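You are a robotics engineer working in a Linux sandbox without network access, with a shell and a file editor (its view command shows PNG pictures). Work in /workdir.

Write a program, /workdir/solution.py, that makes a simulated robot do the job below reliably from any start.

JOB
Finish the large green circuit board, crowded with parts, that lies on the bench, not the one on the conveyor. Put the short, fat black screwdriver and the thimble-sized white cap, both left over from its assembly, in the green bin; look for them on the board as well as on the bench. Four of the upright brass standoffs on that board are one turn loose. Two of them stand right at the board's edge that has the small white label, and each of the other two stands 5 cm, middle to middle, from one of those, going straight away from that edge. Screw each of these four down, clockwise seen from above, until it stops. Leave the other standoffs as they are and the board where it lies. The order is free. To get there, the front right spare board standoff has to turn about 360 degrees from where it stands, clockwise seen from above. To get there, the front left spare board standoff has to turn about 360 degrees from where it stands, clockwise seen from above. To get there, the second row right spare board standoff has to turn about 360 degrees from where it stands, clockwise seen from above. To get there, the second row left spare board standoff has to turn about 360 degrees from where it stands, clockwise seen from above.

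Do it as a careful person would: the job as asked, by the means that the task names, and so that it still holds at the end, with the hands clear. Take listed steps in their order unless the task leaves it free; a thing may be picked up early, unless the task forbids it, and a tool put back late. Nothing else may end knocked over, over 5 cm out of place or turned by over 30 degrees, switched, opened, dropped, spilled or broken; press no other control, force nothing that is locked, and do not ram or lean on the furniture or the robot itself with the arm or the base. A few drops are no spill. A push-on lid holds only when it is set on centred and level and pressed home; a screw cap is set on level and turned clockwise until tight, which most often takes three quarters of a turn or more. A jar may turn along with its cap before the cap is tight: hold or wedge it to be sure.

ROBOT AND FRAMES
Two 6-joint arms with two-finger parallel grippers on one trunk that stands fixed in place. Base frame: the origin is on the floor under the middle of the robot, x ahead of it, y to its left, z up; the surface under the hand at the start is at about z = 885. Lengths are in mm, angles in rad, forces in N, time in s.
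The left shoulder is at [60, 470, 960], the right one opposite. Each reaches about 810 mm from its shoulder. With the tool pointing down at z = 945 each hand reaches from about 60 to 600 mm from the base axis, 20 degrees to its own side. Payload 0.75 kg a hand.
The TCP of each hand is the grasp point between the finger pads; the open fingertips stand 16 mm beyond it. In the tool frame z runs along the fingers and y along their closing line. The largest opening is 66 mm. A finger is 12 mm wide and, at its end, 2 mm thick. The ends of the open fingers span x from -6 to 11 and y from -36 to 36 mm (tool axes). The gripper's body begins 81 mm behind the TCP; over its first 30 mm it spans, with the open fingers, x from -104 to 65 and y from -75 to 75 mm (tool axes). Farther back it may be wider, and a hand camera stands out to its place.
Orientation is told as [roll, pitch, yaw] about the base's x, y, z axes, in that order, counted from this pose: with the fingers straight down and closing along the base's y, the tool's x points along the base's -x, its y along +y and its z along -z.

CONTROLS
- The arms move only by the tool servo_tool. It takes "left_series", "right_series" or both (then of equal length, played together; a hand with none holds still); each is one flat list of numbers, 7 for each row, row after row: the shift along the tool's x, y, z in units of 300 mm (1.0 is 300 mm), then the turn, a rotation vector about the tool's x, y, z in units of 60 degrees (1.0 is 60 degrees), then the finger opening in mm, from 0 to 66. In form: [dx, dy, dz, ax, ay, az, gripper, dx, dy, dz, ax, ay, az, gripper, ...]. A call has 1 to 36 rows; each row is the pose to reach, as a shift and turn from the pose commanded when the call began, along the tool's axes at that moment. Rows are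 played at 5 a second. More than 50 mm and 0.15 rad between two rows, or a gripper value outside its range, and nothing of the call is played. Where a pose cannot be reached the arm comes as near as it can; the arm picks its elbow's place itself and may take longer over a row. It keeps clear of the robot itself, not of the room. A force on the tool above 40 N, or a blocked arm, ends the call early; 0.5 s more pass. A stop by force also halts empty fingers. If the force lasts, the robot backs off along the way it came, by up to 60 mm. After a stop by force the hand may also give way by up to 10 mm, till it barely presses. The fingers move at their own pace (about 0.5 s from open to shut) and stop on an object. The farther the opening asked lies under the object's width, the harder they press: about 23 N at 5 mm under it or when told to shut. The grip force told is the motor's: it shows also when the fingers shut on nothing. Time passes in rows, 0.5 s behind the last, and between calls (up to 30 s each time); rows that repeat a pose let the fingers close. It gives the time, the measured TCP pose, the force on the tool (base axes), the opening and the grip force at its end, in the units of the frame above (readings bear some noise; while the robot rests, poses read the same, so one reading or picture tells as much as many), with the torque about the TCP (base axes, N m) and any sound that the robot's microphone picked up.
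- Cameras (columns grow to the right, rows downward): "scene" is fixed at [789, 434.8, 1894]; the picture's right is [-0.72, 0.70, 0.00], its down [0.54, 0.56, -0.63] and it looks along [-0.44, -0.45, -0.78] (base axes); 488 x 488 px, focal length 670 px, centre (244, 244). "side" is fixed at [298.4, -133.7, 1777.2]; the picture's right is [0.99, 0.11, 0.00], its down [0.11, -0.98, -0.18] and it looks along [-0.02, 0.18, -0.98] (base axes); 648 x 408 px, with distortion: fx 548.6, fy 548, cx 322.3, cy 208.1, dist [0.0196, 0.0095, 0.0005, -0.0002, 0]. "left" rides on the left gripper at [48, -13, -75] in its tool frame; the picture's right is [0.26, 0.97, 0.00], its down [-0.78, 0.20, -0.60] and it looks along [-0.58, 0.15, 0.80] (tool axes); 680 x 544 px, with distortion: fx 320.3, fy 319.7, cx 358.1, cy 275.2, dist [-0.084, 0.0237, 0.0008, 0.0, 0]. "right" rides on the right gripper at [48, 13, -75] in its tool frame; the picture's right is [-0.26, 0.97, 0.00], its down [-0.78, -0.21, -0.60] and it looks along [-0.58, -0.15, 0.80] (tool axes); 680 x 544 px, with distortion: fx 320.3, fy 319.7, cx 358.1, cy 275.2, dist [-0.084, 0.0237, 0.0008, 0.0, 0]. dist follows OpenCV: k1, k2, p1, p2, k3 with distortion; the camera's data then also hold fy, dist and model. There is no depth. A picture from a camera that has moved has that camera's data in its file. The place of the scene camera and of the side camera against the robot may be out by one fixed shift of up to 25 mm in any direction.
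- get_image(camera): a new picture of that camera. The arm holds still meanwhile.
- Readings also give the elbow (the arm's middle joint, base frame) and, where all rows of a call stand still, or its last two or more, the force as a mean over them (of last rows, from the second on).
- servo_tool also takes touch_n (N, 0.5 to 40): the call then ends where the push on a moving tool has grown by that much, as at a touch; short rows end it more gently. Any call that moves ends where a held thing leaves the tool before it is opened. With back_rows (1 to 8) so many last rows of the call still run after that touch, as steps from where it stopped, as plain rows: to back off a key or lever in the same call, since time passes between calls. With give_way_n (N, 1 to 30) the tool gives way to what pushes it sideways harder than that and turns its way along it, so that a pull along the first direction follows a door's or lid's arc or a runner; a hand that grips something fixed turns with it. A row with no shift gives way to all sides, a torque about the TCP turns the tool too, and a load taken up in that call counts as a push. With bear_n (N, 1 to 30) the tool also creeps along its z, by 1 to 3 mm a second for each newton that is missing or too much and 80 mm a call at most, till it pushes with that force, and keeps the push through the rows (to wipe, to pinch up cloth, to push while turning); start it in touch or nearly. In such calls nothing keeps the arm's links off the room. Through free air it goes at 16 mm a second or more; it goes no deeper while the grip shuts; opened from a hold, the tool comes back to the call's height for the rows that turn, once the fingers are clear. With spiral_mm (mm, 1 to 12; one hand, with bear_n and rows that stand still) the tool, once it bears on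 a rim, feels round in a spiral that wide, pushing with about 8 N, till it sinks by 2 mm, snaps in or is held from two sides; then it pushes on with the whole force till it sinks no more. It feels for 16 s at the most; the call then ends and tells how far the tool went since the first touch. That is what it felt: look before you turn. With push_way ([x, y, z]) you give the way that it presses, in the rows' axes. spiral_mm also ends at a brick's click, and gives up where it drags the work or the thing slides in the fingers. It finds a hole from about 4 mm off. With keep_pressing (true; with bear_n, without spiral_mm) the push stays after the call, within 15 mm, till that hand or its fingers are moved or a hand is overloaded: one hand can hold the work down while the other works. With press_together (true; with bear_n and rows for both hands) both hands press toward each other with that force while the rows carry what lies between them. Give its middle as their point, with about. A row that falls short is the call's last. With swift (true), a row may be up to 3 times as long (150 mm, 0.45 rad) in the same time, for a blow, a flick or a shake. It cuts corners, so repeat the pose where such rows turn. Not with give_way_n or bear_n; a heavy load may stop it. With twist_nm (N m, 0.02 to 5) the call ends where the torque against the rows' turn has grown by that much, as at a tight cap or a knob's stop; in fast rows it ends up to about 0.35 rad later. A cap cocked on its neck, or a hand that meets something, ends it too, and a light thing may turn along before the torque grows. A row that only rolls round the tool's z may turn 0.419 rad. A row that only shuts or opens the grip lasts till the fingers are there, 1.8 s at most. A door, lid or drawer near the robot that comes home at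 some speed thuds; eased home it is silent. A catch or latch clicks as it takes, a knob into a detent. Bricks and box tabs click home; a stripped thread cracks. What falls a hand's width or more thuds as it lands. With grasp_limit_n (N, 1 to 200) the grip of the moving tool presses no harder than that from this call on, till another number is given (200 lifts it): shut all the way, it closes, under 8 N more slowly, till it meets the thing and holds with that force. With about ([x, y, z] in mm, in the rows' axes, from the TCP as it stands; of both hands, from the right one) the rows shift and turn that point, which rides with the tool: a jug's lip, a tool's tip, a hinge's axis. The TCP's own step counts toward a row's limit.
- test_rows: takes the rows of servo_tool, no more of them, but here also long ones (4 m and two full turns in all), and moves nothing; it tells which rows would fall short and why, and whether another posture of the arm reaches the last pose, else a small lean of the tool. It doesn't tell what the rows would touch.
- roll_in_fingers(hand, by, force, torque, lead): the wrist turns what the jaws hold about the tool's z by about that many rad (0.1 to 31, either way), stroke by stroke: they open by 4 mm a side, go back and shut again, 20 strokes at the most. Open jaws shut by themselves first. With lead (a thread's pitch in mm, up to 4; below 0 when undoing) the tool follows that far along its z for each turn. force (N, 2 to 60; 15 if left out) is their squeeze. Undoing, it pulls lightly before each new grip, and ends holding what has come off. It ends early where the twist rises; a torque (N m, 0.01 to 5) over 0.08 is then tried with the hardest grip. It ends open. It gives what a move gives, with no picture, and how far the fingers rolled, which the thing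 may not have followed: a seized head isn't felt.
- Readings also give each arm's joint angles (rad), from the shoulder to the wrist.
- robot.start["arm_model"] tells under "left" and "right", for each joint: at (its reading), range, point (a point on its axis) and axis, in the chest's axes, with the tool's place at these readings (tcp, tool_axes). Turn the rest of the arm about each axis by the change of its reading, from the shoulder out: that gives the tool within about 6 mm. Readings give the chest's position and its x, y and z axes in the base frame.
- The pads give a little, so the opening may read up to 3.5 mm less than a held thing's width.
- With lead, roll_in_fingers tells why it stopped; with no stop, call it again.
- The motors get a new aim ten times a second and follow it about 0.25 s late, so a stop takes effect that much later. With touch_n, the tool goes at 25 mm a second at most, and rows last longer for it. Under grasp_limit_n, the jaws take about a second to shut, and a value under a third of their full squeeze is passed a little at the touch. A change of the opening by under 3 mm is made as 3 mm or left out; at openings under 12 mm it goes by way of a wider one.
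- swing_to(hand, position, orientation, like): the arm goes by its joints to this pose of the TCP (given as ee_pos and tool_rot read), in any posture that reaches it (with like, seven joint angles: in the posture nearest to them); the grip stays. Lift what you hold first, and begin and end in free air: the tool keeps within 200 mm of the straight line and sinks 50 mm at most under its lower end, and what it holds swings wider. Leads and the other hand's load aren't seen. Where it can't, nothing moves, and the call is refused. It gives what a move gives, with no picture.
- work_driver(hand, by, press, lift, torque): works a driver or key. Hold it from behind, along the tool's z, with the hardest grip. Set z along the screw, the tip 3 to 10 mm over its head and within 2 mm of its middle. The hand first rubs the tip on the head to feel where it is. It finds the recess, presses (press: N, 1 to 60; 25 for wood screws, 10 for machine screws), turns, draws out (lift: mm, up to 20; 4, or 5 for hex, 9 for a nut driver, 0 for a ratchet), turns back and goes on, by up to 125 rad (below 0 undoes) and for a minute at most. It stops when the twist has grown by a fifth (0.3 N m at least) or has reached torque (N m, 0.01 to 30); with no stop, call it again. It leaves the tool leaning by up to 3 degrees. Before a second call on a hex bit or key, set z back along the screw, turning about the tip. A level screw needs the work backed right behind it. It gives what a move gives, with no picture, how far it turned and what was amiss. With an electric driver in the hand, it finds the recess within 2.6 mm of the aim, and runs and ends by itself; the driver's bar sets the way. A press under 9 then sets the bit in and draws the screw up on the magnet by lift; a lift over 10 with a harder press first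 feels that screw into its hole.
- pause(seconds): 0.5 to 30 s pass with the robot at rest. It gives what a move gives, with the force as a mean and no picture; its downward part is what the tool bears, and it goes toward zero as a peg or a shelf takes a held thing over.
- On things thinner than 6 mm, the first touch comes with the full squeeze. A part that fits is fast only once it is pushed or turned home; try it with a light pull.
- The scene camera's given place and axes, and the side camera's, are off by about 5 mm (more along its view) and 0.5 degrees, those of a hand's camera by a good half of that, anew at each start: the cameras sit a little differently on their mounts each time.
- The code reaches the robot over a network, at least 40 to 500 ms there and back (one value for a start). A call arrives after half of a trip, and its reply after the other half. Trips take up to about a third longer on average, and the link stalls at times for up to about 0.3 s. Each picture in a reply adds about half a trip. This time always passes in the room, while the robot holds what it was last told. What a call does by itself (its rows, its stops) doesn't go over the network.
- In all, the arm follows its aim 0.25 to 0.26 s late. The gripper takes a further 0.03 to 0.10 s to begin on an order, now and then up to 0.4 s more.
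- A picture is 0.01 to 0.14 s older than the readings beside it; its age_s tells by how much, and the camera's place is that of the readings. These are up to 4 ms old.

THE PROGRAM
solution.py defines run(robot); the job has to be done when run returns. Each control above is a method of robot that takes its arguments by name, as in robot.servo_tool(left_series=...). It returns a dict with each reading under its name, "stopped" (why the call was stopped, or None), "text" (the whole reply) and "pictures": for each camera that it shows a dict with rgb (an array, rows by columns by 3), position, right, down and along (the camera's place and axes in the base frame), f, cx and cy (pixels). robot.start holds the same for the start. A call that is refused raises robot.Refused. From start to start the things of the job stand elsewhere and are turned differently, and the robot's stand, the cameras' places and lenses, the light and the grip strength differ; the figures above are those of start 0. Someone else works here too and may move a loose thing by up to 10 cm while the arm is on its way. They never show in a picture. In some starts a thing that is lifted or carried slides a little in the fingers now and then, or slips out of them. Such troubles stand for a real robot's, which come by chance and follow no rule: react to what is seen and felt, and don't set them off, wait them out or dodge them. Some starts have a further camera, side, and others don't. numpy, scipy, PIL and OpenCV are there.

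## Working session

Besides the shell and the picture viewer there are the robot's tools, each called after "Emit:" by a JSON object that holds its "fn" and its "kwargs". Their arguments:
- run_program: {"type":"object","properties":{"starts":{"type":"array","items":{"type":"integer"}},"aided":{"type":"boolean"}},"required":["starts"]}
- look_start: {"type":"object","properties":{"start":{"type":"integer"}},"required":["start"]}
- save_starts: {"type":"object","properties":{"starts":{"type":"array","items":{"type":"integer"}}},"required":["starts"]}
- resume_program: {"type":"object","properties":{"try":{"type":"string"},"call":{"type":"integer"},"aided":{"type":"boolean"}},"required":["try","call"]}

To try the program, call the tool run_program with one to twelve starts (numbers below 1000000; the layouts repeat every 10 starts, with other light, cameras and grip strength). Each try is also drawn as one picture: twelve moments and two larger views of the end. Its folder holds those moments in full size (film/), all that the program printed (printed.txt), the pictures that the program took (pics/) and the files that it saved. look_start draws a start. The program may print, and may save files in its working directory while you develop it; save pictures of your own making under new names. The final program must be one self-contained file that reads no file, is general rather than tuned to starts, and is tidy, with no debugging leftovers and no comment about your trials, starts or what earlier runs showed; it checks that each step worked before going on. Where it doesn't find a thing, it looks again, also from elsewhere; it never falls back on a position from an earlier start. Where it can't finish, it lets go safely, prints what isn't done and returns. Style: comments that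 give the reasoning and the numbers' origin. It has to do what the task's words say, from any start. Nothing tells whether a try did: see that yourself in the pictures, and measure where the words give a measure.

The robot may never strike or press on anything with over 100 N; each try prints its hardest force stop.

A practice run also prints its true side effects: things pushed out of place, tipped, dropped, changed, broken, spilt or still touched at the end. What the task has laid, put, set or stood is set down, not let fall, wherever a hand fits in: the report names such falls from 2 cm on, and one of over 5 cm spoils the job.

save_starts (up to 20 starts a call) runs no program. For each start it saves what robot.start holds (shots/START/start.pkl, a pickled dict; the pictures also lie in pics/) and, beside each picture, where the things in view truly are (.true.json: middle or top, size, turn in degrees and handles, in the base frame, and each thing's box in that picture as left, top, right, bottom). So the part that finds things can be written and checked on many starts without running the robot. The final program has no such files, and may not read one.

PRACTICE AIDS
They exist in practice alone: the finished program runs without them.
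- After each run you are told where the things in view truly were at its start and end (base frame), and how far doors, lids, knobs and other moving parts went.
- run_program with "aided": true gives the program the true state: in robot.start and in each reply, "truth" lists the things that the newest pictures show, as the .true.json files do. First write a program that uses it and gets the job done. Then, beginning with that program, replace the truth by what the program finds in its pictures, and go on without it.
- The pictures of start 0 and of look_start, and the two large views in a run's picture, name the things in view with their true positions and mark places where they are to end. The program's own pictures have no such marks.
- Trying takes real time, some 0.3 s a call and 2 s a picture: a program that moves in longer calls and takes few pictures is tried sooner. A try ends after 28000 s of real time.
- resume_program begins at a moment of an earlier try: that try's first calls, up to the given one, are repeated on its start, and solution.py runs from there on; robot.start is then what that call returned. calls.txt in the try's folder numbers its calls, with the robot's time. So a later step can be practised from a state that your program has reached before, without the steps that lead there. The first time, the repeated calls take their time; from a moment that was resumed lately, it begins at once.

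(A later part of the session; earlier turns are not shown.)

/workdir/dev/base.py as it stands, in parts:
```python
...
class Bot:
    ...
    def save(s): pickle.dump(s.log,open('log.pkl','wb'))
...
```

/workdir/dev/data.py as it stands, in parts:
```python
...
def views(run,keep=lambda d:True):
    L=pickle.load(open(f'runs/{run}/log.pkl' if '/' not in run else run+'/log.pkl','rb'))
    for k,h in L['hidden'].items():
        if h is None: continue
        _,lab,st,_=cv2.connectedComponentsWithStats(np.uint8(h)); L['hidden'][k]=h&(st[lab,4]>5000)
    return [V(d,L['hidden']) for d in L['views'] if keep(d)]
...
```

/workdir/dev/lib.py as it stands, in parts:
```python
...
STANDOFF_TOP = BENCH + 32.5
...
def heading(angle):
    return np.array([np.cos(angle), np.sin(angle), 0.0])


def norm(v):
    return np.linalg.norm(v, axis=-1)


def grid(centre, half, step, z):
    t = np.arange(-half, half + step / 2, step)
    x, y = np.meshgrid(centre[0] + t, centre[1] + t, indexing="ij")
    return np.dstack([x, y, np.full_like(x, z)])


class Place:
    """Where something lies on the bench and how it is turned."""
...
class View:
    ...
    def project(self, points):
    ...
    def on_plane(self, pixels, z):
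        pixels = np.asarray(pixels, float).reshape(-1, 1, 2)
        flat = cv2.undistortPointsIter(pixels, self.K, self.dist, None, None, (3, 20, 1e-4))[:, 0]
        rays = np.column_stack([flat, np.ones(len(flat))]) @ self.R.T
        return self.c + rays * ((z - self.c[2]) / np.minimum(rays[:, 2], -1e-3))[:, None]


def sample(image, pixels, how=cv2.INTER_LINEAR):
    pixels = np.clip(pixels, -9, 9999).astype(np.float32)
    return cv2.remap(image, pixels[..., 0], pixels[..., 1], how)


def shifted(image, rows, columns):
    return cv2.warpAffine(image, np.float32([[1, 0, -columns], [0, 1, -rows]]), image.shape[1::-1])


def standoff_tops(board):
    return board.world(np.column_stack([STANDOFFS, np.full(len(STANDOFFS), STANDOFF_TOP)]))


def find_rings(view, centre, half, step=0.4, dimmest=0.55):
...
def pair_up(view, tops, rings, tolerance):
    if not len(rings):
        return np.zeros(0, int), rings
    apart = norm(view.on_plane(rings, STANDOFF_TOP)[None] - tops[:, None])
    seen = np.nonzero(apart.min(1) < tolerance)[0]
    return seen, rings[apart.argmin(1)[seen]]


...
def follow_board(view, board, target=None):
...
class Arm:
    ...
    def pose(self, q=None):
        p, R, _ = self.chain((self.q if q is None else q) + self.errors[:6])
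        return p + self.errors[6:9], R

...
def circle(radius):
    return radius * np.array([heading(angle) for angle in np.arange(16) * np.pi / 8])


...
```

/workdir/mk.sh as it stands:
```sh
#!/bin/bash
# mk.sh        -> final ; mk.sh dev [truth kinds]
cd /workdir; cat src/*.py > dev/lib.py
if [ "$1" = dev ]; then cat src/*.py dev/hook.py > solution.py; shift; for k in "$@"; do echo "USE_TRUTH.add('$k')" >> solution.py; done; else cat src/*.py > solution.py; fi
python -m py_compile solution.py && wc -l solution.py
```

```bash
cd /workdir; cat src/b_board.py; cat src/d_things.py
```

```text
def standoff_tops(board):
    return board.world(np.column_stack([STANDOFFS, np.full(len(STANDOFFS), STANDOFF_TOP)]))


def find_rings(view, centre, half, step=0.4, dimmest=0.55):
    plane = grid(centre, half, step, STANDOFF_TOP)
    flat = sample(view.image, view.project(plane), cv2.INTER_CUBIC)
    light = cv2.GaussianBlur(0.6 * flat[..., 0] + 0.4 * flat[..., 1], (0, 0), 0.35 / step)
    yellow = flat[..., 0] - flat[..., 2]
    darkest, ring, brass = np.full_like(light, np.inf), np.zeros_like(light), np.zeros_like(light)
    for angle in np.arange(12) * np.pi / 6:
        offset = 2.3 / step * heading(angle)[:2]
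        there = shifted(light, *offset)
        darkest = np.minimum(darkest, there)
        ring += there / 12
        brass += shifted(yellow, *offset) / 12
    score = (darkest - light) / (ring + 0.1)
    peaks = ((score == cv2.dilate(score, np.ones((9, 9)))) & (score > 0.1) & (ring > dimmest)
             & (brass > 0.04 * ring) & (brass < 0.5 * ring))
    found, hole, span = [], ring - light, np.arange(-3, 4)
    for i, j in np.argwhere(peaks[3:-3, 3:-3]) + 3:
        weight = hole[i - 3:i + 4, j - 3:j + 4]
        weight = np.maximum(weight - 0.6 * weight.max(), 0)
        middle = np.array([weight.sum(1) @ span, weight.sum(0) @ span, 0]) / weight.sum()
        found.append((score[i, j] * ring[i, j], plane[i, j] + step * middle))
    found.sort(key=lambda item: -item[0])
    return view.project(np.array([point for _, point in found[:30]]).reshape(-1, 3))


def pair_up(view, tops, rings, tolerance):
    if not len(rings):
        return np.zeros(0, int), rings
    apart = norm(view.on_plane(rings, STANDOFF_TOP)[None] - tops[:, None])
    seen = np.nonzero(apart.min(1) < tolerance)[0]
    return seen, rings[apart.argmin(1)[seen]]


def align(view, points, pixels, angle, shift):
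    R, c = view.R, view.c

    def misfit(x):
        view.R, view.c = turn(x[:3]) @ R, c + x[3:]
        return np.r_[(view.project(points) - pixels).ravel() / 0.4, x[:3] / angle, x[3:] / shift]

    return misfit(least_squares(misfit, np.zeros(6), x_scale=[0.01] * 3 + [1.0] * 3, loss="soft_l1").x)


def recognise_board(view):
    rings = find_rings(view, view.on_plane([[view.K[0, 2], 170]], STANDOFF_TOP)[0], 280, 0.5)
    if len(rings) < 5:
        return None
    seen = view.on_plane(rings, STANDOFF_TOP) @ [1, 1j, 0]
    model = STANDOFFS @ [1, 1j]
    i, j = np.triu_indices(len(seen), 1)
    k, l = np.array(list(itertools.permutations(range(len(model)), 2))).T
    factor = (seen[j] - seen[i])[:, None] / (model[l] - model[k])
    a, b = np.nonzero(np.abs(np.abs(factor) - 1) < 0.15)
    factor = factor[a, b]
    origin = seen[i[a]] - factor * model[k[b]]
    apart = np.abs((origin[:, None] + factor[:, None] * model)[..., None] - seen)
    votes = np.maximum(0, 1 - (apart.min(2) / 7) ** 2).sum(1)
    R, c, best = view.R, view.c, None
    for guess in np.argsort(-votes)[:10]:
        board = Place([origin[guess].real, origin[guess].imag], np.angle(factor[guess]))
        tops = standoff_tops(board)
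        which = np.nonzero(apart[guess].min(1) < 4)[0]
        pixels = rings[apart[guess].argmin(1)[which]]
        for tolerance in (4.0, 1.5, 0.7):
            if len(which) < 3:
                break
            view.R, view.c = R, c
            align(view, tops[which], pixels, 0.06, 30.0)
            which, pixels = pair_up(view, tops, rings, tolerance)
        plausible = norm(turn_vector(view.R @ R.T)[:2]) < 0.2 and abs(view.c[2] - c[2]) < 35
        if plausible and len(which) >= (len(best[1]) + 1 if best else 5):
            best = board, which, pixels
    view.R, view.c = R, c
    return best



def follow_board(view, board, target=None):
    tops = standoff_tops(board)
    which, pixels = pair_up(view, tops, find_rings(view, board.xy, 160), 5.0)
    if target is not None and target not in which:
        rings = find_rings(view, tops[target], 8.0, dimmest=0.1)[:1]
        if len(pair_up(view, tops[[target]], rings, 5.0)[0]):
            which, pixels = np.append(which, target), np.vstack([pixels, rings])
    pivot = tops.mean(0) if target is None else tops[target]

    def misfit(x):
        points = (tops[which] - pivot) @ turn(x[:3]).T + pivot + x[3:]
        return np.r_[x / [0.006, 0.006, 0.02, 5.0, 5.0, 1.5], (view.project(points) - pixels).ravel() / 0.6]

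    while len(which) >= (1 if target in which else 3):
        x = least_squares(misfit, np.zeros(6), x_scale=[0.01] * 3 + [1.0] * 3, loss="soft_l1").x
        miss = norm(misfit(x)[6:].reshape(-1, 2))
        if miss.max() < 3:
            middle = turn(UP * x[2]) @ (np.append(board.xy, STANDOFF_TOP) - pivot) + pivot + x[3:]
            return Place(middle, board.yaw + x[2]), pivot + x[3:]
        which, pixels = np.delete(which, miss.argmax()), np.delete(pixels, miss.argmax(), 0)
    return None


def facet_stripes(view, top):
    across = np.cross(UP, view.c - top)
    across /= norm(across)
    side, depth = np.meshgrid(np.arange(-4.5, 4.6, 0.3), np.arange(1.5, 12, 1.0))
    points = top + 3 * np.cross(across, UP) + side[..., None] * across - depth[..., None] * UP
    profile = sample(view.image, view.project(points), cv2.INTER_CUBIC).mean(0)
    return np.float32(np.diff(np.log(np.maximum(profile, 0.03)), axis=0))


def stripes_alike(before, after):
    return cv2.matchTemplate(before, after[2:-2], cv2.TM_CCORR_NORMED).max()


BIN_FLOOR_HALF = np.array([72.0, 44.0])
BIN_FLOOR, BIN_RIM = BENCH + 3.0, BENCH + 44.0
BIN_BODY = [(-76, 47, 0), (75, 47, 0), (-80, 49, 30), (-23, 49, 44), (76, 49, 44)]
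BIN_FLANGE = (-23, 81.5, -52.3, 52.3, 44, 41)
BIN_WALLS = [(-81, -73, -49, 49, 30), (72, 82, -53, 53, 44), (-81, -50, -49, -44, 37), (-81, -50, 44, 49, 37),
             (-50, 82, -53, -44, 44), (-50, 82, 44, 53, 44)]
BLACK_PARTS = [(-4, 24, -83, -53, 32), (-4, 23, 40, 98, 32), (57, 69, -8, 13, 18), (57, 69, -88, -67, 18)]
BOARD_PARTS = ([(-128, 128, -114, 114, 5), (-128, -60, -114, 114, 28), (105, 128, -114, 114, 25), (70, 78, -114, 114, 20)]
               + BLACK_PARTS + [(u - 4, u + 4, v - 4, v + 4, 33) for u, v in STANDOFFS])
HANDLE = [(-19.5, 10.0), (-17, 15.0), (-11, 17.8), (-1, 18.0), (8, 16.8), (18, 13.2), (22, 12.8), (25, 13.5), (28, 13.0),
          (28, 3.0), (73, 3.0)]
HANDLE_AXIS = 16.5


def corners(u0, u1, v0, v1, top, bottom=0.0):
    return np.array(list(itertools.product((u0, u1), (v0, v1), (BENCH + bottom, BENCH + top))))


def circle(radius):
    return radius * np.array([heading(angle) for angle in np.arange(16) * np.pi / 8])


def disc(radius):
    size = 2 * int(round(radius)) + 1
    return cv2.getStructuringElement(cv2.MORPH_ELLIPSE, (size, size))


class Patch:
    def __init__(self, view, centre, half, step, z):
        self.view, self.step = view, step
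        self.points = grid(centre, half, step, z)
        pixels = view.project(self.points)
        self.colour = sample(view.image, pixels)
        self.high, self.low = self.colour.max(2), self.colour.min(2)
        self.grey = (self.high - self.low < 0.06 + 0.14 * self.high) | (self.low > 0.85)
        self.white = np.where(self.grey, self.high, self.low)
        steep = norm(self.points[..., :2] - view.c[:2]) < 1.8 * (view.c[2] - z)
        self.seen = steep & (sample(np.float32(~view.arm.hidden), pixels) > 0.9)

    def cells(self, points):
        eye, origin = self.view.c, self.points[0, 0]
        cast = eye + (points - eye) * (origin[2] - eye[2]) / (points[:, 2:] - eye[2])
        return (cast - origin)[:, :2] / self.step

    def covered(self, solids):
        canvas = np.zeros(self.points.shape[:2], np.uint8)
        for solid in solids:
            cv2.fillConvexPoly(canvas, cv2.convexHull(np.int32(np.round(16 * self.cells(solid)[:, ::-1]))), 1, shift=4)
        return canvas

    def around(self, image, inner, outer):
        kernel = np.float32(disc(outer / self.step))
        hole = disc(inner / self.step) if inner else np.zeros((1, 1))
        kernel -= np.pad(hole, (len(kernel) - len(hole)) // 2)
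        return cv2.filter2D(np.float32(image), -1, kernel / kernel.sum())

    def peaks(self, score, least, apart, count):
        score = score + 1e-7 * np.arange(len(score))[:, None] + 1e-9 * np.arange(len(score))
        cells = np.argwhere((score >= cv2.dilate(score, disc(apart / self.step))) & (score > least))
        cells = sorted(map(tuple, cells), key=lambda cell: -score[cell])
        return [self.points[cell] for cell in cells[:count]]


def wide_patch(view, step, z):
    return Patch(view, view.on_plane([[view.K[0, 2], 170]], z)[0], min(1.2 * (view.c[2] - z), 330), step, z)


def best_of(places, least=-np.inf):
    return max((place for place in places if place and place.score > least), key=lambda place: place.score, default=None)


def fit_outline(view, evidence, solids, guess, z, size, band, stages):
    for step, reach, yaws in stages:
        patch, frame = Patch(view, guess.xy, size + reach, step, z), Patch(view, guess.xy, size, step, z)
        signs, fits = np.float32(evidence(patch)), []
        shifts = grid([0, 0], reach, step, 0)
        for yaw in guess.yaw + np.radians(yaws):
            shape = frame.covered(map(Place(guess.xy, yaw).world, solids))
            inner, outer = shape - cv2.erode(shape, disc(band / step)), cv2.dilate(shape, disc(band / step)) - shape
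            kernel = np.float32(inner / inner.sum() - outer / outer.sum()) / 2
            score = cv2.matchTemplate(signs, kernel, cv2.TM_CCORR) - 2e-4 * norm(shifts)
            cell = np.unravel_index(score.argmax(), score.shape)
            fits.append(Place(guess.xy + shifts[cell][:2], yaw, score[cell]))
        guess = best_of(fits)
    return guess


def spot_bin(view, scene):
    def evidence(patch):
        red, green, blue = np.moveaxis(cv2.blur(patch.colour, (3, 3)), 2, 0)
        is_green = green > 1.2 * np.maximum(red, blue) + 0.03
        board = patch.covered([scene.board.world(corners(-132, 132, -118, 118, 25))]) > 0
        return np.where(is_green, 1.0, np.where(patch.high < 0.45, 0.0, -1.0)) * (patch.seen & ~board)

    patch = wide_patch(view, 4.0, BIN_RIM)
    solids = [[(u, side * v, BENCH + z) for u, v, z in BIN_BODY for side in (-1, 1)], corners(*BIN_FLANGE)]
    stages = [(3.0, 75, np.arange(0, 360, 6)), (2.0, 12, np.r_[-6:7:2, 174:187:2]), (1.0, 4, [-2, -1, 0, 1, 2, 180])]
    found = best_of(fit_outline(view, evidence, solids, Place(point), BIN_RIM, 150, 6, stages)
                    for point in patch.peaks(patch.around(evidence(patch) > 0, 0, 60), 0.15, 90, 2))
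    if scene.bin is not None:
        unmoved = fit_outline(view, evidence, solids, scene.bin, BIN_RIM, 150, 6, [(1.0, 5, [-2, -1, 0, 1, 2])])
        if found is None or unmoved.score > 0.8 * found.score:
            found = unmoved
    return best_of([found], 0.1)


def spot_screwdriver(view, scene):
    def evidence(patch, gleam=0.0):
        fixed = patch.covered([scene.board.world(corners(*box)) for box in BLACK_PARTS]) > 0
        light = cv2.morphologyEx(patch.high, cv2.MORPH_OPEN, disc(gleam / patch.step))
        return np.where(patch.grey & (light < 0.52), 1.0 * ~fixed, -1.0) * patch.seen

    def fit(point):
        stages = [(1.0, 16, np.arange(0, 360, 8)), (0.5, 2, np.arange(-6, 7, 2))]
        whole = fit_outline(view, lambda patch: evidence(patch, 2.5), solids, Place(point), z, 84, 4, stages)
        handle = fit_outline(view, evidence, solids[:-1], whole, z, 50, 4, [(0.5, 2, [0])])
        return Place(handle.xy, handle.yaw, (handle.score + whole.score) / 2)

    z = BENCH + 1.5 + HANDLE_AXIS
    rings = [circle(radius)[:, ::-1] + [u, 0, z] for u, radius in HANDLE]
    solids = [np.vstack(pair) for pair in zip(rings, rings[1:])]
    patch = wide_patch(view, 2.0, z)
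    signs = evidence(patch)
    blobs = patch.around(signs, 0, 14) - patch.around(signs > 0, 32, 40)
    return best_of(map(fit, patch.peaks(blobs * scene.reachable(patch.points), 0.3, 25, 3)), 0.35)


def match_upright_cap(view, point, floor):
    patch, frame = (Patch(view, point, half, 0.5, floor + 18) for half in (24, 20))
    base = np.append(point[:2], floor)

    def drum(radius, low, high):
        return frame.covered([np.vstack([base + circle(radius) + height * UP for height in (low, high)])])

    shape, top = drum(9, 0, 11) | drum(4.7, 11, 18), np.median(frame.white[drum(3, 18, 18) > 0])
    near, core = cv2.dilate(shape, disc(6)), np.float32(cv2.erode(shape, disc(2)))
    ground = min(np.median(frame.white[near == 0]) / top, 0.95)
    model = ground * (1 - 0.4 * cv2.GaussianBlur(np.float32(drum(9, 0, 0)), (0, 0), 6))
    side, shoulder = 0.3 + 0.3 * ground, 0.65 + 0.18 * ground
    for radius, low, high, shade in ((9, 0, 11, side), (9, 11, 11, shoulder), (4.7, 11, 18, 0.62), (4.7, 18, 18, 1.0)):
        model[drum(radius, low, high) > 0] = shade
    model = cv2.GaussianBlur(model, (0, 0), 1.5)
    likeness = np.nan_to_num(cv2.matchTemplate(patch.white, model, cv2.TM_CCOEFF_NORMED, mask=near), posinf=0.0)
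    misfit = cv2.matchTemplate(patch.white * patch.grey / top, model, cv2.TM_SQDIFF, mask=core) / core.sum()
    score = likeness - 10 * misfit
    cell = np.unravel_index(score.argmax(), score.shape)
    return Place(grid(point, 4, 0.5, 0)[cell], 0.0, score[cell])


def spot_upright_cap(view, scene):
    patch = wide_patch(view, 1.0, BENCH + 19)
    pale = patch.grey & (patch.white > 0.4) & patch.seen
    top = np.maximum(patch.around(patch.white, 0, 3), 0.1)
    ring = patch.around(patch.white * pale, 5, 8) / np.maximum(patch.around(pale, 5, 8), 0.01)
    contrast = (1 - ring / top) * (patch.around(pale, 0, 7) > 0.8) * (top > 0.7) * scene.reachable(patch.points)
    return best_of((match_upright_cap(view, point, scene.floor(point)) for point in patch.peaks(contrast, 0.07, 6, 30)), 0.6)


def cap_surface():
    faces = [((0, -9), (9, -9), (0, -1), 1.0), ((9, -9), (9, 2), (1, 0), 1.0), ((9, 2), (4.7, 2), (0, 1), 0.78),
             ((4.7, 2), (4.7, 9), (1, 0), 1.0), ((4.7, 9), (0, 9), (0, 1), 1.0)]
    rows = []
    for start, end, (out, up), light in faces:
        for radius, height in np.linspace(start, end, 34):
            for angle in np.linspace(0, 2 * np.pi, int(20 * radius) + 1):
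                rows.append([*(radius * heading(angle) + height * UP), *(out * heading(angle) + up * UP), light])
    return np.split(np.array(rows), [3, 6], axis=1)


CAP_SURFACE = cap_surface()
FALLEN = [turn([np.pi, 0, 0])] + [turn(np.pi / 2 * heading(angle)) for angle in np.arange(20) * np.pi / 10]


def match_fallen_cap(view, point, floor, R):
    patch, frame = (Patch(view, point, half, 0.5, floor + 9) for half in (32, 22))
    points, normals, light = CAP_SURFACE
    points, normals = points @ R.T + [*point[:2], floor + 9], normals @ R.T
    facing = np.nonzero(((view.c - points) * normals).sum(1) > 0)[0]
    order = facing[np.argsort(-norm(points[facing] - view.c))]
    cells = tuple(np.clip(np.round(frame.cells(points[order])), 0, len(frame.points) - 1).astype(int).T)
    shape = np.zeros(frame.white.shape, np.uint8)
    shape[cells] = 1
    near, core = cv2.dilate(shape, disc(8)), np.float32(cv2.erode(shape, disc(2)))
    top = max(np.percentile(frame.white[shape > 0], 85), 0.1)
    ground = min(np.median(frame.white[near == 0]) / top, 0.95)
    footprint = frame.covered([circle(9) + [*point[:2], floor]])
    model = ground * (1 - 0.5 * cv2.GaussianBlur(np.float32(footprint), (0, 0), 8))
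    side = 0.3 + 0.3 * ground
    model[cells] = light[order, 0] * (side + (1 - side) * np.maximum(normals[order, 2], -0.3))
    model = cv2.GaussianBlur(model, (0, 0), 1.5)
    likeness = np.nan_to_num(cv2.matchTemplate(patch.white, model, cv2.TM_CCOEFF_NORMED, mask=near), posinf=0.0)
    misfit = cv2.matchTemplate(patch.white * patch.grey / top, model, cv2.TM_SQDIFF, mask=core) / core.sum()
    score = likeness - 10 * misfit
    cell = np.unravel_index(score.argmax(), score.shape)
    return Place(grid(point, 10, 0.5, 0)[cell], 0.0, score[cell])


def spot_fallen_cap(view, scene):
    patch = wide_patch(view, 1.0, BENCH + 12)
    pale = patch.grey & (patch.white > 0.3) & patch.seen
    slope = np.array(np.gradient(cv2.GaussianBlur(patch.white, (0, 0), 1.0))) * cv2.erode(np.uint8(pale), disc(2))
    down, across = slope / np.maximum(np.hypot(*slope), 0.06)
    a, b, c = (cv2.GaussianBlur(product, (0, 0), 7) for product in (down * down, across * across, down * across))
    score = (a * b - c * c) * (patch.around(pale, 0, 8) > 0.9) * (patch.around(patch.white, 0, 6) > 0.5)
    score *= scene.reachable(patch.points)
    board = np.all(np.abs(scene.board.local(patch.points)[..., :2]) < BOARD_HALF, -1)
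    points = patch.peaks(score * ~board, 1e-4, 9, 5) + patch.peaks(score * board, 1e-4, 9, 4)
    return best_of((match_fallen_cap(view, point, scene.floor(point), R) for point in points for R in FALLEN), 0.7)


def spot_cap_in_bin(view, scene):
    patch = Patch(view, scene.bin.xy, 90, 1.0, BIN_FLOOR + 9)
    u, v = BIN_FLOOR_HALF
    inside = np.all([patch.covered([scene.bin.world(corners(-u, u, -v, v, z, z))]) for z in (12, 44)], 0)
    others = [place.world(corners(*box)) for thing, place in scene.places.items() if thing is not CAP
              for box in thing.boxes()]
    red, green, blue = np.moveaxis(cv2.blur(patch.colour, (3, 3)), 2, 0)
    pale = patch.grey & (green < 1.06 * np.maximum(red, blue)) & (green > 0.3)
    share = patch.around(pale & patch.seen & inside & (patch.covered(others) == 0), 0, 7)
    return best_of(Place(point, 0.0, 0.5) for point in patch.peaks(share, 0.65, 10, 1))


def spot_cap(view, scene):
    found = spot_upright_cap(view, scene)
    if found is None and CAP in scene.touched:
        found = spot_fallen_cap(view, scene) or spot_cap_in_bin(view, scene)
    return found


class Thing:
    def __init__(self, name, balls, hold, bites, width, opening, force, spot):
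        self.name, self.balls, self.hold, self.bites = name, np.array(balls, float), np.array(hold, float), bites
        self.width, self.opening, self.force, self.spot = width, opening, force, spot
        self.round = len(balls) == 1

    def boxes(self):
        return [(u - radius, u + radius, -radius, radius, z + radius + 3) for u, _, z, radius in self.balls]


CAP = Thing("cap", [(0, 0, 9, 9)], (0, 0, 7.0), (4.0,), (7.0, 20.5), 34.0, 10.0, spot_cap)
SCREWDRIVER = Thing("screwdriver", [(-5, 0, 16.5, 16.5), (5, 0, 16.5, 16), (16, 0, 16.5, 12)] + [(u, 0, 16.5, 3) for u in range(34, 71, 9)],
                    (8, 0, 16.5), (11.0, 8.0, 5.0), (22.0, 39.0), 44.0, 200.0, spot_screwdriver)
```

```bash
cd /workdir; cat dev/hook.py; ls runs | tail -20; cat runs/016_start41/printed.txt
```

```text
# ---------------- dev hook: logs views, truth
import pickle, sys, time, traceback
np.set_printoptions(precision=1,suppress=True,linewidth=200)
LOG=[]; TRUE={}; JOB=[None]; USE_TRUTH=set()
def tm(rep): return {t['name'].replace(' spare board standoff',''):t for t in rep.get('truth',[]) if 'centre' in t}
class Spy:
    def __init__(s,r): s.r=r; s.start=r.start; s.Refused=r.Refused; s.n=0; TRUE.update(tm(r.start))
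    def __getattr__(s,k):
        def f(**kw):
            rep=getattr(s.r,k)(**kw); s.n+=1
            if rep.get('stopped'): print('   STOP call',s.n,rep['stopped'][:110])
            if k=='get_image': s.last=rep
            return rep
        return f
def to_world(t,job,truth):
    if 'spare circuit board' not in truth: return None
    b=truth['spare circuit board']; B=Place(b['centre'],np.radians(b['yaw']+90)); W=job.board
    yaw=np.radians(t.get('yaw',0))-B.yaw+W.yaw; p=W.world(B.local(t['centre']))
    if t['name']=='stubby screwdriver': p=p-26*heading(yaw)
    pl=Place(p,yaw,1); pl.z=p[2]; pl.tilt=t.get('tilt'); return pl
NAMES=dict(cap='white dust cap',screwdriver='stubby screwdriver',bin='green pass bin')
_look=Job.look
def look(self,arm):
    v=_look(self,arm); rep=arm.robot.last; now=tm(rep)
    for n in NAMES.values():
        if n in now and n in TRUE and norm(np.subtract(now[n]['centre'],TRUE[n]['centre']))>2.5: print('   mv',n[-6:],*np.int32(now[n]['centre']),'t',now[n].get('tilt'),end=';')
    TRUE.update(now); v.truth=dict(TRUE); v.now=now; v.pic=rep['pictures'][arm.side]; v.grip=arm.opening(); v.why=[f.name for f in traceback.extract_stack()[-5:-1]]; v.n=arm.robot.n
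    v.board=self.board; v.bin=self.bin; JOB[0]=self; LOG.append(v); return v
Job.look=look
def wrap(kind,f):
    def g(view,job,*a,**k):
        got=f(view,job,*a,**k); n=NAMES[kind]
        t=to_world(view.truth[n],job,view.truth) if n in view.truth else None
        if kind in USE_TRUTH: return t if n in view.now else None
        if t and got:
            d=got.xy-t.xy; a=0 if kind=='cap' else np.degrees(got.yaw-t.yaw); a=(a+180)%360-180
            if (norm(d)>6 or abs(a)>10) and view is LOG[-1] and got.score>.4: print('   ERR',kind,view.n,view.why[-2:],d,'%.0f'%a,'score %.2f'%got.score)
        elif view is LOG[-1] and not got and 'calibrate' not in view.why: print('   none',kind,view.n,end='')
        return got
    return g
CAP.spot=wrap('cap',spot_cap); SCREWDRIVER.spot=wrap('screwdriver',spot_screwdriver); spot_bin=wrap('bin',spot_bin)
_cal=Job.calibrate
def cal(self,arm):
    _cal(self,arm); m=arm.calibrate(); print('cal',sum(len(x) for x in m),end='; ')
Job.calibrate=cal
ED=[]; ST=[]; CM=[]
_ed=Arm.ease_down
def ed(self,p,R,*a):
    n=self.robot.n; off=_ed(self,p,R,*a); who=traceback.extract_stack()[-2].name; ED.append((who,self.robot.n-n,off))
    if norm(off)>2.5: print('   ease',who,self.side,self.robot.n,off,'pitch %.0f'%np.degrees(np.arccos(-R[2,2])))
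    return off
Arm.ease_down=ed
_sa=stripes_alike
def stripes_alike(a,b):
    r=_sa(a,b); ST.append('%.2f'%r); return r
_bs=Job.bin_spot
def bs(self,arm,grip):
    r=_bs(self,arm,grip); print('   bin_spot w%.0f'%grip.width,r and ('%.2f'%r[0],self.bin.local(r[1])[:2],'pitch %.0f tilt %.0f'%(np.degrees(np.arccos(-r[2][2,2])),np.degrees(grip.tilt(r[2]))))); return r
Job.bin_spot=bs
_rs=Job.relay_spot
def rs(self,*a):
    r=_rs(self,*a); print('   relay',r and ('%.2f'%r[0],r[1])); return r
Job.relay_spot=rs
_cmd=Arm.command
def cmd(self,aims,**k):
    q=self.q; r=_cmd(self,aims,**k); CM.append((self.robot.n,self.side,traceback.extract_stack()[-2].name,q,aims,self.q,self.extra_lag.copy(),self.reading('wrist_force'),r)); return r
Arm.command=cmd
_sd=Job.screw_down
def sd(self,name):
    ST.clear()
    try: _sd(self,name)
    finally: print(name,TRUE.get(name,{}).get('now'),*ST,end='; ')
Job.screw_down=sd
_run=run
def run(robot):
    try: _run(Spy(robot))
    finally:
        job=JOB[0]; out=[]
        for v in LOG:
            v.arm.place_camera(v); T={}
            for k,n in NAMES.items():
                if n in v.truth and v.board is not None:
                    class J: board=v.board
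                    t=to_world(v.truth[n],J,v.truth)
                    if t: T[k]=(t.xy,t.yaw,t.z,t.tilt,n in v.now)
            out.append(dict(pic=v.pic,R=v.R,c=v.c,side=v.arm.side,q=v.q,pose=v.arm.pose(v.q),grip=v.grip,why=v.why,n=v.n,T=T,truth=v.truth,board=v.board and (v.board.xy,v.board.yaw),bin=v.bin and (v.bin.xy,v.bin.yaw)))
        pickle.dump(dict(cm=CM,ed=ED,views=out,hidden={a.side:a.hidden for a in job.arms}),open('log.pkl','wb')); print('cpu %.0f'%time.process_time())
011_start3
011_start6
011_start7
011_start8
011_start9
012_start20
012_start21
012_start22
012_start26
013_start30
013_start32
013_start36
014_start32
015_start32
016_start40
016_start41
016_start42
016_start43
016_start44
016_start45
cal 27; cal 26; cal 28; cal 31; front right 1080.0;    TROUBLE the standoff was not where it should be
cal 33; cal 26; front right 1080.0;    TROUBLE the standoff was not where it should be
cal 28; cal 25; front right 1080.0;    TROUBLE the standoff was not where it should be
front right 1440.0 0.98; second row right 1440.0 0.92; front left 1440.0 0.97; second row left 1440.0 0.92;    none bin 353   none screwdriver 356   relay ('0.00', array([286.6, -35.1, 911. ]))
   relay ('0.00', array([286.7, -35. , 910.5]))
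   mv driver 283 -40 901 t 0;   bin_spot w33 ('0.26', array([38.4,  0. ]), 'pitch 0 tilt 0')
   mv driver 378 -163 958 t 1;   mv driver 376 -163 904 t 0;   bin_spot w17 ('0.19', array([-51.4,   0. ]), 'pitch 15 tilt 0')
   mv st cap 372 -233 951 t 1;   mv st cap 372 -232 897 t 0;All four standoffs are tight; the screwdriver and the cap are in the bin.
cpu 48
```

```bash
cd /workdir; cat dev/data.py; cat dev/w7.py; python - <<'E'
import pickle,numpy as np
np.set_printoptions(precision=1,suppress=True,linewidth=200)
L=pickle.load(open('runs/016_start41/log.pkl','rb'))
for i,v in enumerate(L['views']):
    if 'sight_standoff' in v['why'] and i<60: print(i,v['n'],v['side'],v['why'][-3:],v['pose'][0],v['board'], v['truth'].get('front right',{}).get('centre'))
E
```

```text
import pickle,glob,json,numpy as np
def frames(pattern='runs/004_start*'):
    for d in sorted(glob.glob(pattern)):
        for tag,cam,rep in pickle.load(open(d+'/log.pkl','rb')):
            if tag=='start' or cam not in('left','right'): continue
            yield d.split('start')[-1],tag,cam,rep['pictures'][cam],rep['state'],tmap(rep['truth'])
def tmap(tr): return {t['name'].replace(' spare board standoff',''):t for t in tr if 'centre' in t}
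def starts(r=range(20)):
    for s in r:
        d=pickle.load(open(f'shots/{s}/start.pkl','rb')); th=[]
        for f in glob.glob(f'shots/{s}/pics/*.true.json'): th+=json.load(open(f))['things']
        for cam in ('left','right'): yield str(s),'start',cam,d['pictures'][cam],d,tmap(th)
BOARD_AT={0:(430,100),1:(380,150),2:(430,100),3:(380,50),4:(430,150),5:(380,150),6:(380,100),7:(430,100),8:(430,50),9:(380,50)}
import lib,cv2
class V(lib.View):
    def __init__(s,d,hidden):
        lib.View.__init__(s,d['pic']); s.__dict__.update({k:v for k,v in d.items() if k!='pic'})
        class A: pass
        s.arm=A(); s.arm.hidden=hidden[d['side']]; s.arm.side=d['side']
        s.board=d['board'] and lib.Place(*d['board']); s.bin=d['bin'] and lib.Place(*d['bin'])
def views(run,keep=lambda d:True):
    L=pickle.load(open(f'runs/{run}/log.pkl' if '/' not in run else run+'/log.pkl','rb'))
    for k,h in L['hidden'].items():
        if h is None: continue
        _,lab,st,_=cv2.connectedComponentsWithStats(np.uint8(h)); L['hidden'][k]=h&(st[lab,4]>5000)
    return [V(d,L['hidden']) for d in L['views'] if keep(d)]
RUNS=['009_start0','010_start1','011_start2','011_start3','010_start4','010_start5','011_start6','011_start7','011_start8','011_start9']
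import sys,time; sys.path.insert(0,'dev')
from data import *; from lib import *
np.set_printoptions(precision=0,suppress=True,linewidth=200)
run,a,b=sys.argv[1],int(sys.argv[2]),int(sys.argv[3])
class R: start=pickle.load(open(f'shots/{run[-1]}/start.pkl','rb'))
job=Job(R); L=pickle.load(open(f'runs/{run}/log.pkl','rb'))
for n,side,who,q0,aims,q,lag,F,r in L['cm']:
    if a<=n<=b:
        arm=getattr(job,side); v=[v for v in L['views'] if v['side']==side and v['n']<=n][-1]; board=Place(*v['board']); dp=v['pose'][0]-arm.pose(v['q'])[0]
        sag,fr=arm.softness(q); p,Rm=arm.pose(q); p=p+dp; d=aims[-1]-q-sag
        print(n,who[:3],len(aims),board.local(p)-[0,0,885],'aim',board.local(arm.pose(aims[-1])[0]+dp)-[0,0,885],'defl',1000*d,'F',F,'st %.0f'%arm.stretch(*arm.pose(q)),'el %.2f %.2f'%(q[2],aims[-1][2]),'lag',(1000*lag[:,1:3]).ravel(),r and r[:20])
10 33 left ['screw_down', 'straddle', 'sight_standoff'] [260.3  33.2 944.4] (array([379.9, 140.6]), -0.0025084782410251956) [261.0, 42.0, 903.0]
22 70 left ['screw_down', 'straddle', 'sight_standoff'] [260.8  33.8 944.6] (array([379.6, 140.5]), -0.0016227756470976811) [261.0, 42.0, 903.0]
34 107 left ['screw_down', 'straddle', 'sight_standoff'] [259.4  33.4 945.4] (array([379.2, 140.6]), -0.0028515818035185444) [261.0, 42.0, 903.0]
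46 143 left ['screw_down', 'straddle', 'sight_standoff'] [259.8  33.2 943.7] (array([378.7, 140.8]), -0.0030737441586121306) [261.0, 42.0, 903.0]
47 148 left ['screw_down', 'straddle', 'sight_standoff'] [259.9  34.  930. ] (array([379. , 140.5]), -0.005658497755930294) [261.0, 42.0, 903.0]
48 177 left ['screw_down', 'stripes', 'sight_standoff'] [260.   33.4 931. ] (array([379., 140.]), -0.005617723292522318) [260.0, 43.0, 902.0]
49 182 left ['screw_down', 'stripes', 'sight_standoff'] [259.4  33.6 931.3] (array([378.7, 141.1]), -0.0034169961280010094) [261.0, 43.0, 902.0]
50 195 left ['screw_down', 'straddle', 'sight_standoff'] [312.7  35.2 943.5] (array([378.7, 141. ]), -0.0024571341992197355) [261.0, 43.0, 902.0]
51 200 left ['screw_down', 'straddle', 'sight_standoff'] [313.7  37.3 928.5] (array([378.8, 141.5]), -0.006237013440592956) [261.0, 43.0, 902.0]
52 237 left ['screw_down', 'stripes', 'sight_standoff'] [312.   36.2 930.8] (array([379. , 141.2]), -0.0068009421519818584) [260.0, 45.0, 902.0]
53 244 left ['screw_down', 'stripes', 'sight_standoff'] [311.9  36.4 928.9] (array([380.9, 140.5]), -0.0375403462294029) [259.0, 46.0, 902.0]
54 254 left ['screw_down', 'straddle', 'sight_standoff'] [268.  192.2 944.3] (array([381.3, 141. ]), -0.04097866841994974) [259.0, 46.0, 902.0]
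55 260 left ['screw_down', 'straddle', 'sight_standoff'] [264.1 192.3 928.7] (array([378.4, 142. ]), -0.015935490215269944) [259.0, 46.0, 902.0]
56 289 left ['screw_down', 'stripes', 'sight_standoff'] [263.9 190.7 930.2] (array([378.9, 141.9]), -0.014429142631550842) [260.0, 47.0, 902.0]
57 294 left ['screw_down', 'stripes', 'sight_standoff'] [264.  190.6 930.2] (array([379.8, 142.6]), -0.013942081615742214) [259.0, 47.0, 902.0]
58 306 left ['screw_down', 'straddle', 'sight_standoff'] [315.5 196.5 945. ] (array([379.5, 142.5]), -0.012996092107693433) [259.0, 47.0, 902.0]
59 311 left ['screw_down', 'straddle', 'sight_standoff'] [314.8 196.4 927.7] (array([379.3, 143.5]), -0.016529010096520396) [259.0, 47.0, 902.0]
```

```bash
cd /workdir; python - <<'E'
import sys; sys.path.insert(0,'dev')
from data import *; from lib import *
np.set_printoptions(precision=1,suppress=True,linewidth=200)
vs=views('016_start41')
ims=[]
for i in (10,22,34,46):
    v=vs[i]; tops=standoff_tops(v.board); im=np.ascontiguousarray(v.rgb.astype(np.uint8))
    rings=find_rings(v,v.board.xy,160); which,px=pair_up(v,tops,rings,5.0)
    print(i,which, v.on_plane(px,STANDOFF_TOP)[:,:2]-tops[which,:2] if len(which) else None, follow_board(v,v.board,0))
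    r2=find_rings(v,tops[0],8.0,dimmest=0.1); print(len(r2), r2)
    for p in v.project(tops): cv2.circle(im,tuple(np.int32(p)),14,(255,0,0),1)
    for p in rings: cv2.circle(im,tuple(np.int32(p)),3,(0,0,255),1)
    ims.append(im)
cv2.imwrite('v/a.png',np.vstack([np.hstack(ims[:2]),np.hstack(ims[2:])])[...,::-1])
E
```

```text
10 [0 6] [[-1.6  0.4]
 [-0.8 -0.1]] (<lib.Place object at 0x7f6d6a361a30>, array([259.1,  33.4, 917.8]))
1 [[354.  209.4]]
22 [0 6] [[-1.1  0.5]
 [-0.3 -0.1]] (<lib.Place object at 0x7f6d6a360ad0>, array([259.4,  33.4, 917.7]))
1 [[355.6 207.5]]
34 [0 6] [[-0.8  0.3]
 [ 0.2  0. ]] (<lib.Place object at 0x7f6d6a363590>, array([259.2,  33.3, 917.9]))
1 [[351.8 206.2]]
46 [0 2 6] [[-0.2  0.3]
 [ 0.5  0.3]
 [ 0.5 -0.2]] (<lib.Place object at 0x7f6d6a363710>, array([259.4,  33.3, 918.4]))
1 [[352.3 209.7]]
```

View /workdir/v/a.png

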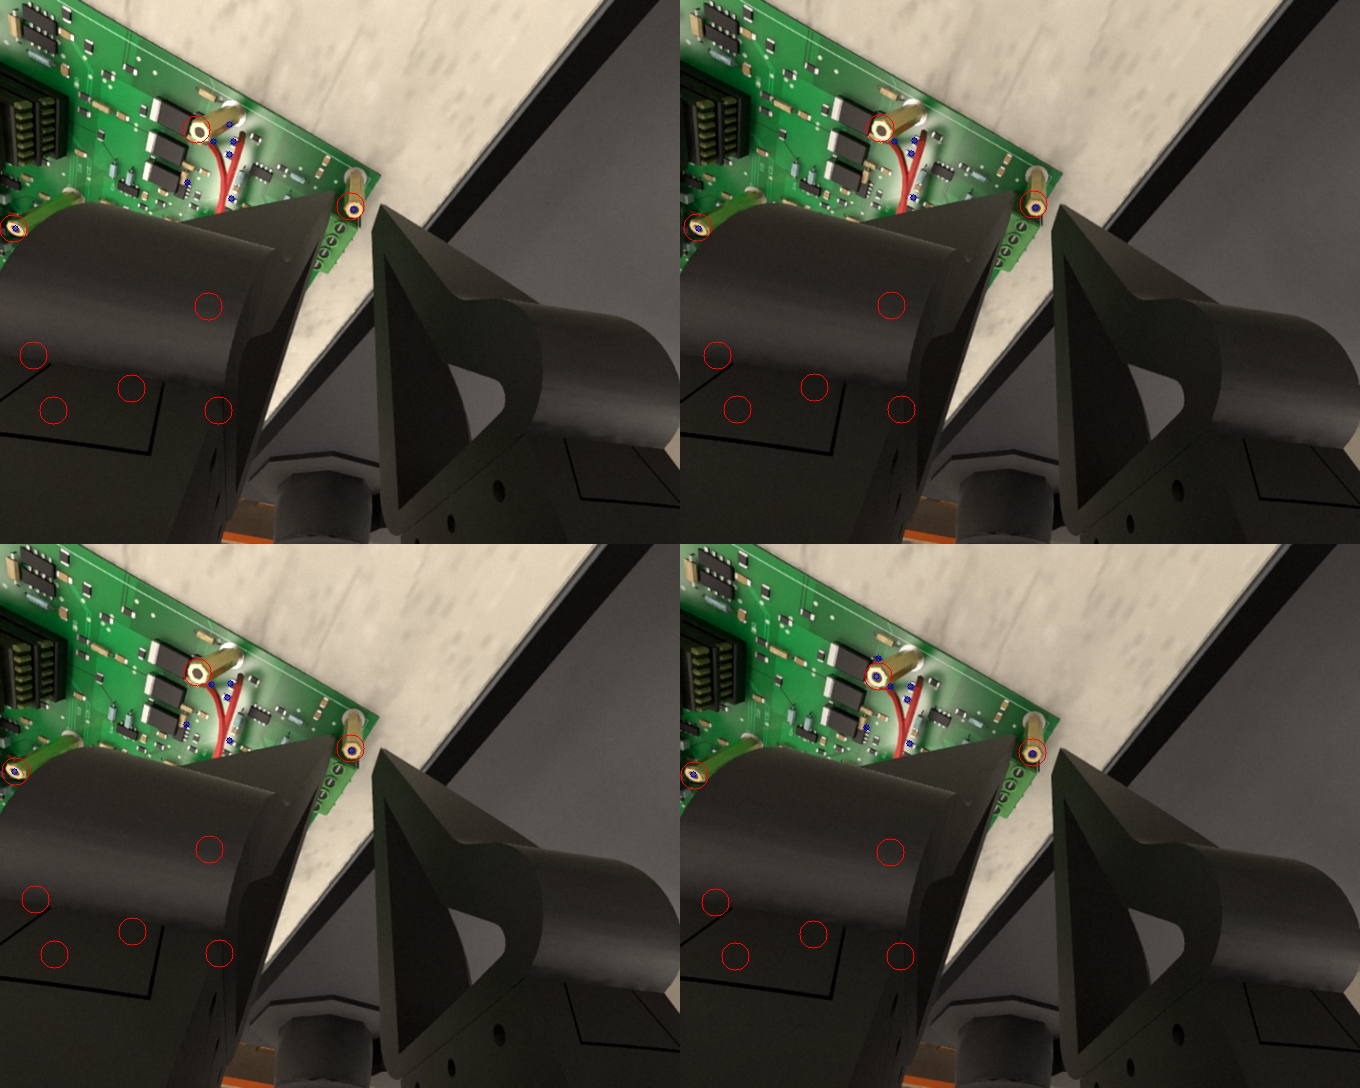

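```bash
cd /workdir; cat > dev/x1.py <<'E'
import sys,glob; sys.path.insert(0,'dev')
from data import *; from lib import *; import lib
np.set_printoptions(precision=1,suppress=True,linewidth=200)
rng=np.random.default_rng(0)
tot=bad=0
for run in sorted(glob.glob(sys.argv[1])):
    vs=views(run,lambda d:'sight_standoff' in d['why'])
    out=[]
    for v in vs:
        tops=standoff_tops(v.board); idx=int(norm(tops[:,:2]-v.pose[0][:2]).argmin())
        ref=follow_board(v,v.board,idx)
        if ref is None: out.append(f'{v.n}:{idx}:REF-NONE'); continue
        n=0;far=0;yaw=0
        for k in range(int(sys.argv[2])):
            b=Place(ref[0].xy+rng.normal(0,1.6,2),ref[0].yaw); b=Place(b.xy,b.yaw+rng.normal(0,0.006))
            if norm(standoff_tops(b)[idx][:2]-ref[1][:2])>4.3: continue
            r=follow_board(v,b,idx); tot+=1
            if r is None: n+=1
            elif norm((r[1]-ref[1])[:2])>1: far+=1
            elif abs(r[0].yaw-ref[0].yaw)>0.02: yaw+=1
        bad+=n+far
        if n or far or yaw: out.append(f'{v.n}:{idx}:none{n},far{far},yaw{yaw}')
    print(run,*out,flush=True)
print(bad,tot)
E
time python dev/x1.py 'runs/016_start41' 6
```

```text
runs/016_start41 33:0:none4,far0,yaw0 70:0:none3,far0,yaw0 107:0:none3,far0,yaw0 143:0:none1,far0,yaw0 244:2:none0,far1,yaw0 348:3:none0,far3,yaw0
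15 106
real	0m9.995s
user	0m12.593s
sys	0m1.992s
```

```bash
cd /workdir; cat > dev/x2.py <<'E'
import sys,glob; sys.path.insert(0,'dev')
from data import *; from lib import *; import lib
np.set_printoptions(precision=2,suppress=True,linewidth=200)
def rings2(view, centre, half, step=0.4):
    plane = grid(centre, half, step, STANDOFF_TOP)
    flat = sample(view.image, view.project(plane), cv2.INTER_CUBIC)
    light = cv2.GaussianBlur(0.6 * flat[..., 0] + 0.4 * flat[..., 1], (0, 0), 0.35 / step)
    yellow = flat[..., 0] - flat[..., 2]
    darkest, ring, brass = np.full_like(light, np.inf), np.zeros_like(light), np.zeros_like(light)
    for angle in np.arange(12) * np.pi / 6:
        offset = 2.3 / step * heading(angle)[:2]
        there = shifted(light, *offset)
        darkest = np.minimum(darkest, there); ring += there / 12; brass += shifted(yellow, *offset) / 12
    score = (darkest - light) / (ring + 0.1)
    peaks = (score == cv2.dilate(score, np.ones((9, 9)))) & (score > 0.1)&(ring>0.1)
    return plane[peaks],score[peaks],ring[peaks],brass[peaks]/ring[peaks]
rows=[]
for run in sorted(glob.glob('runs/01[236]_start*')):
    for v in views(run,lambda d:'sight_standoff' in d['why']):
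        tops=standoff_tops(v.board); idx=int(norm(tops[:,:2]-v.pose[0][:2]).argmin())
        P,s,r,b=rings2(v,v.board.xy,160)
        d=norm(P[:,None]-tops); 
        for k in np.nonzero(d.min(1)<7)[0]:
            t=d[k].argmin(); rows.append((int(run.split('start')[1]),v.n,t==idx,t,d[k].min(),s[k],r[k],b[k],'stripes' in v.why))
rows=np.array(rows,float); np.save('v/rings.npy',rows)
E
time python dev/x2.py; python - <<'E'
import numpy as np
np.set_printoptions(precision=2,suppress=True,linewidth=200)
R=np.load('/workdir/v/rings.npy')
for name,m in (('target near',(R[:,2]==1)&(R[:,4]<1.3)),('target far',(R[:,2]==1)&(R[:,4]>2.2)),('other near',(R[:,2]==0)&(R[:,4]<1.3)),('other far',(R[:,2]==0)&(R[:,4]>3))):
    print(name,m.sum())
    for c,n in ((5,'score'),(6,'ring'),(7,'brass')): print('  ',n,np.percentile(R[m,c],[0,2,10,25,50,75,90,98,100]))
E
```

```text
target near 160
   score [0.32 0.36 0.41 0.44 0.49 0.54 0.57 0.6  0.63]
   ring [0.21 0.23 0.27 0.36 0.65 0.81 0.95 1.1  1.17]
   brass [0.3  0.32 0.34 0.36 0.39 0.41 0.45 0.51 0.54]
target far 223
   score [0.1  0.1  0.11 0.12 0.14 0.16 0.2  0.53 0.59]
   ring [0.16 0.17 0.19 0.32 0.44 0.54 0.6  0.75 1.  ]
   brass [-0.13 -0.04  0.02  0.11  0.18  0.39  0.48  0.58  0.71]
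other near 411
   score [0.1  0.16 0.3  0.42 0.51 0.54 0.57 0.6  0.63]
   ring [0.14 0.61 0.65 0.76 1.09 1.24 1.34 1.41 1.49]
   brass [-0.03 -0.    0.08  0.18  0.27  0.34  0.38  0.41  0.42]
other far 346
   score [0.1  0.1  0.11 0.12 0.15 0.19 0.27 0.41 0.52]
   ring [0.1  0.11 0.12 0.16 0.42 0.6  0.64 0.76 1.22]
   brass [-0.47 -0.21 -0.11 -0.04  0.07  0.13  0.28  0.37  0.39]
real	0m13.708s
user	0m18.910s
sys	0m1.684s
```

```bash
cd /workdir; python - <<'E'
import re
s=open('src/b_board.py').read()
s=s.replace("def find_rings(view, centre, half, step=0.4, dimmest=0.55):","def find_rings(view, centre, half, step=0.4, close=False):")
s=s.replace("""    peaks = ((score == cv2.dilate(score, np.ones((9, 9)))) & (score > 0.1) & (ring > dimmest)
             & (brass > 0.04 * ring) & (brass < 0.5 * ring))
""","""    peaks = score == cv2.dilate(score, np.ones((9, 9)))
    if close:
        peaks &= (score > 0.28) & (ring > 0.12)
    else:
        peaks &= (score > 0.1) & (ring > 0.55) & (brass > 0.04 * ring) & (brass < 0.5 * ring)
""")
s=s.replace("""    which, pixels = pair_up(view, tops, find_rings(view, board.xy, 160), 5.0)
    if target is not None and target not in which:
        rings = find_rings(view, tops[target], 8.0, dimmest=0.1)[:1]
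        if len(pair_up(view, tops[[target]], rings, 5.0)[0]):
            which, pixels = np.append(which, target), np.vstack([pixels, rings])
""","""    which, pixels = pair_up(view, tops, find_rings(view, board.xy, 160, close=True), 7.0)
""")
s=s.replace("""    while len(which) >= (1 if target in which else 3):""","""    while len(which) >= 3 or target in which:""")
s=s.replace("""        which, pixels = np.delete(which, miss.argmax()), np.delete(pixels, miss.argmax(), 0)
""","""        worst = (miss * (which != target)).argmax()
        which, pixels = np.delete(which, worst), np.delete(pixels, worst, 0)
""")
s=s.replace("    return best\n\n\n\ndef follow","    return best\n\n\ndef follow")
open('src/b_board.py','w').write(s)
E
./mk.sh dev; sed -i 's/normal(0,1.6,2)/normal(0,2.2,2)/; s/>4.3/>5.5/' dev/x1.py; time python dev/x1.py 'runs/01[236]_start*' 3
```

```text
1324 solution.py
runs/012_start20
runs/012_start21 69:0:none0,far1,yaw0 74:0:none0,far2,yaw0
runs/012_start22 31:0:none0,far1,yaw0 94:2:REF-NONE
runs/012_start26
runs/013_start30
runs/013_start32
runs/013_start36
runs/016_start40 31:0:none0,far1,yaw0
runs/016_start41
runs/016_start42
runs/016_start43 41:0:none0,far1,yaw0
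runs/016_start44 74:0:none0,far2,yaw0 79:0:none0,far0,yaw2
runs/016_start45
8 536
real	0m48.959s
user	1m9.460s
sys	0m4.287s
```

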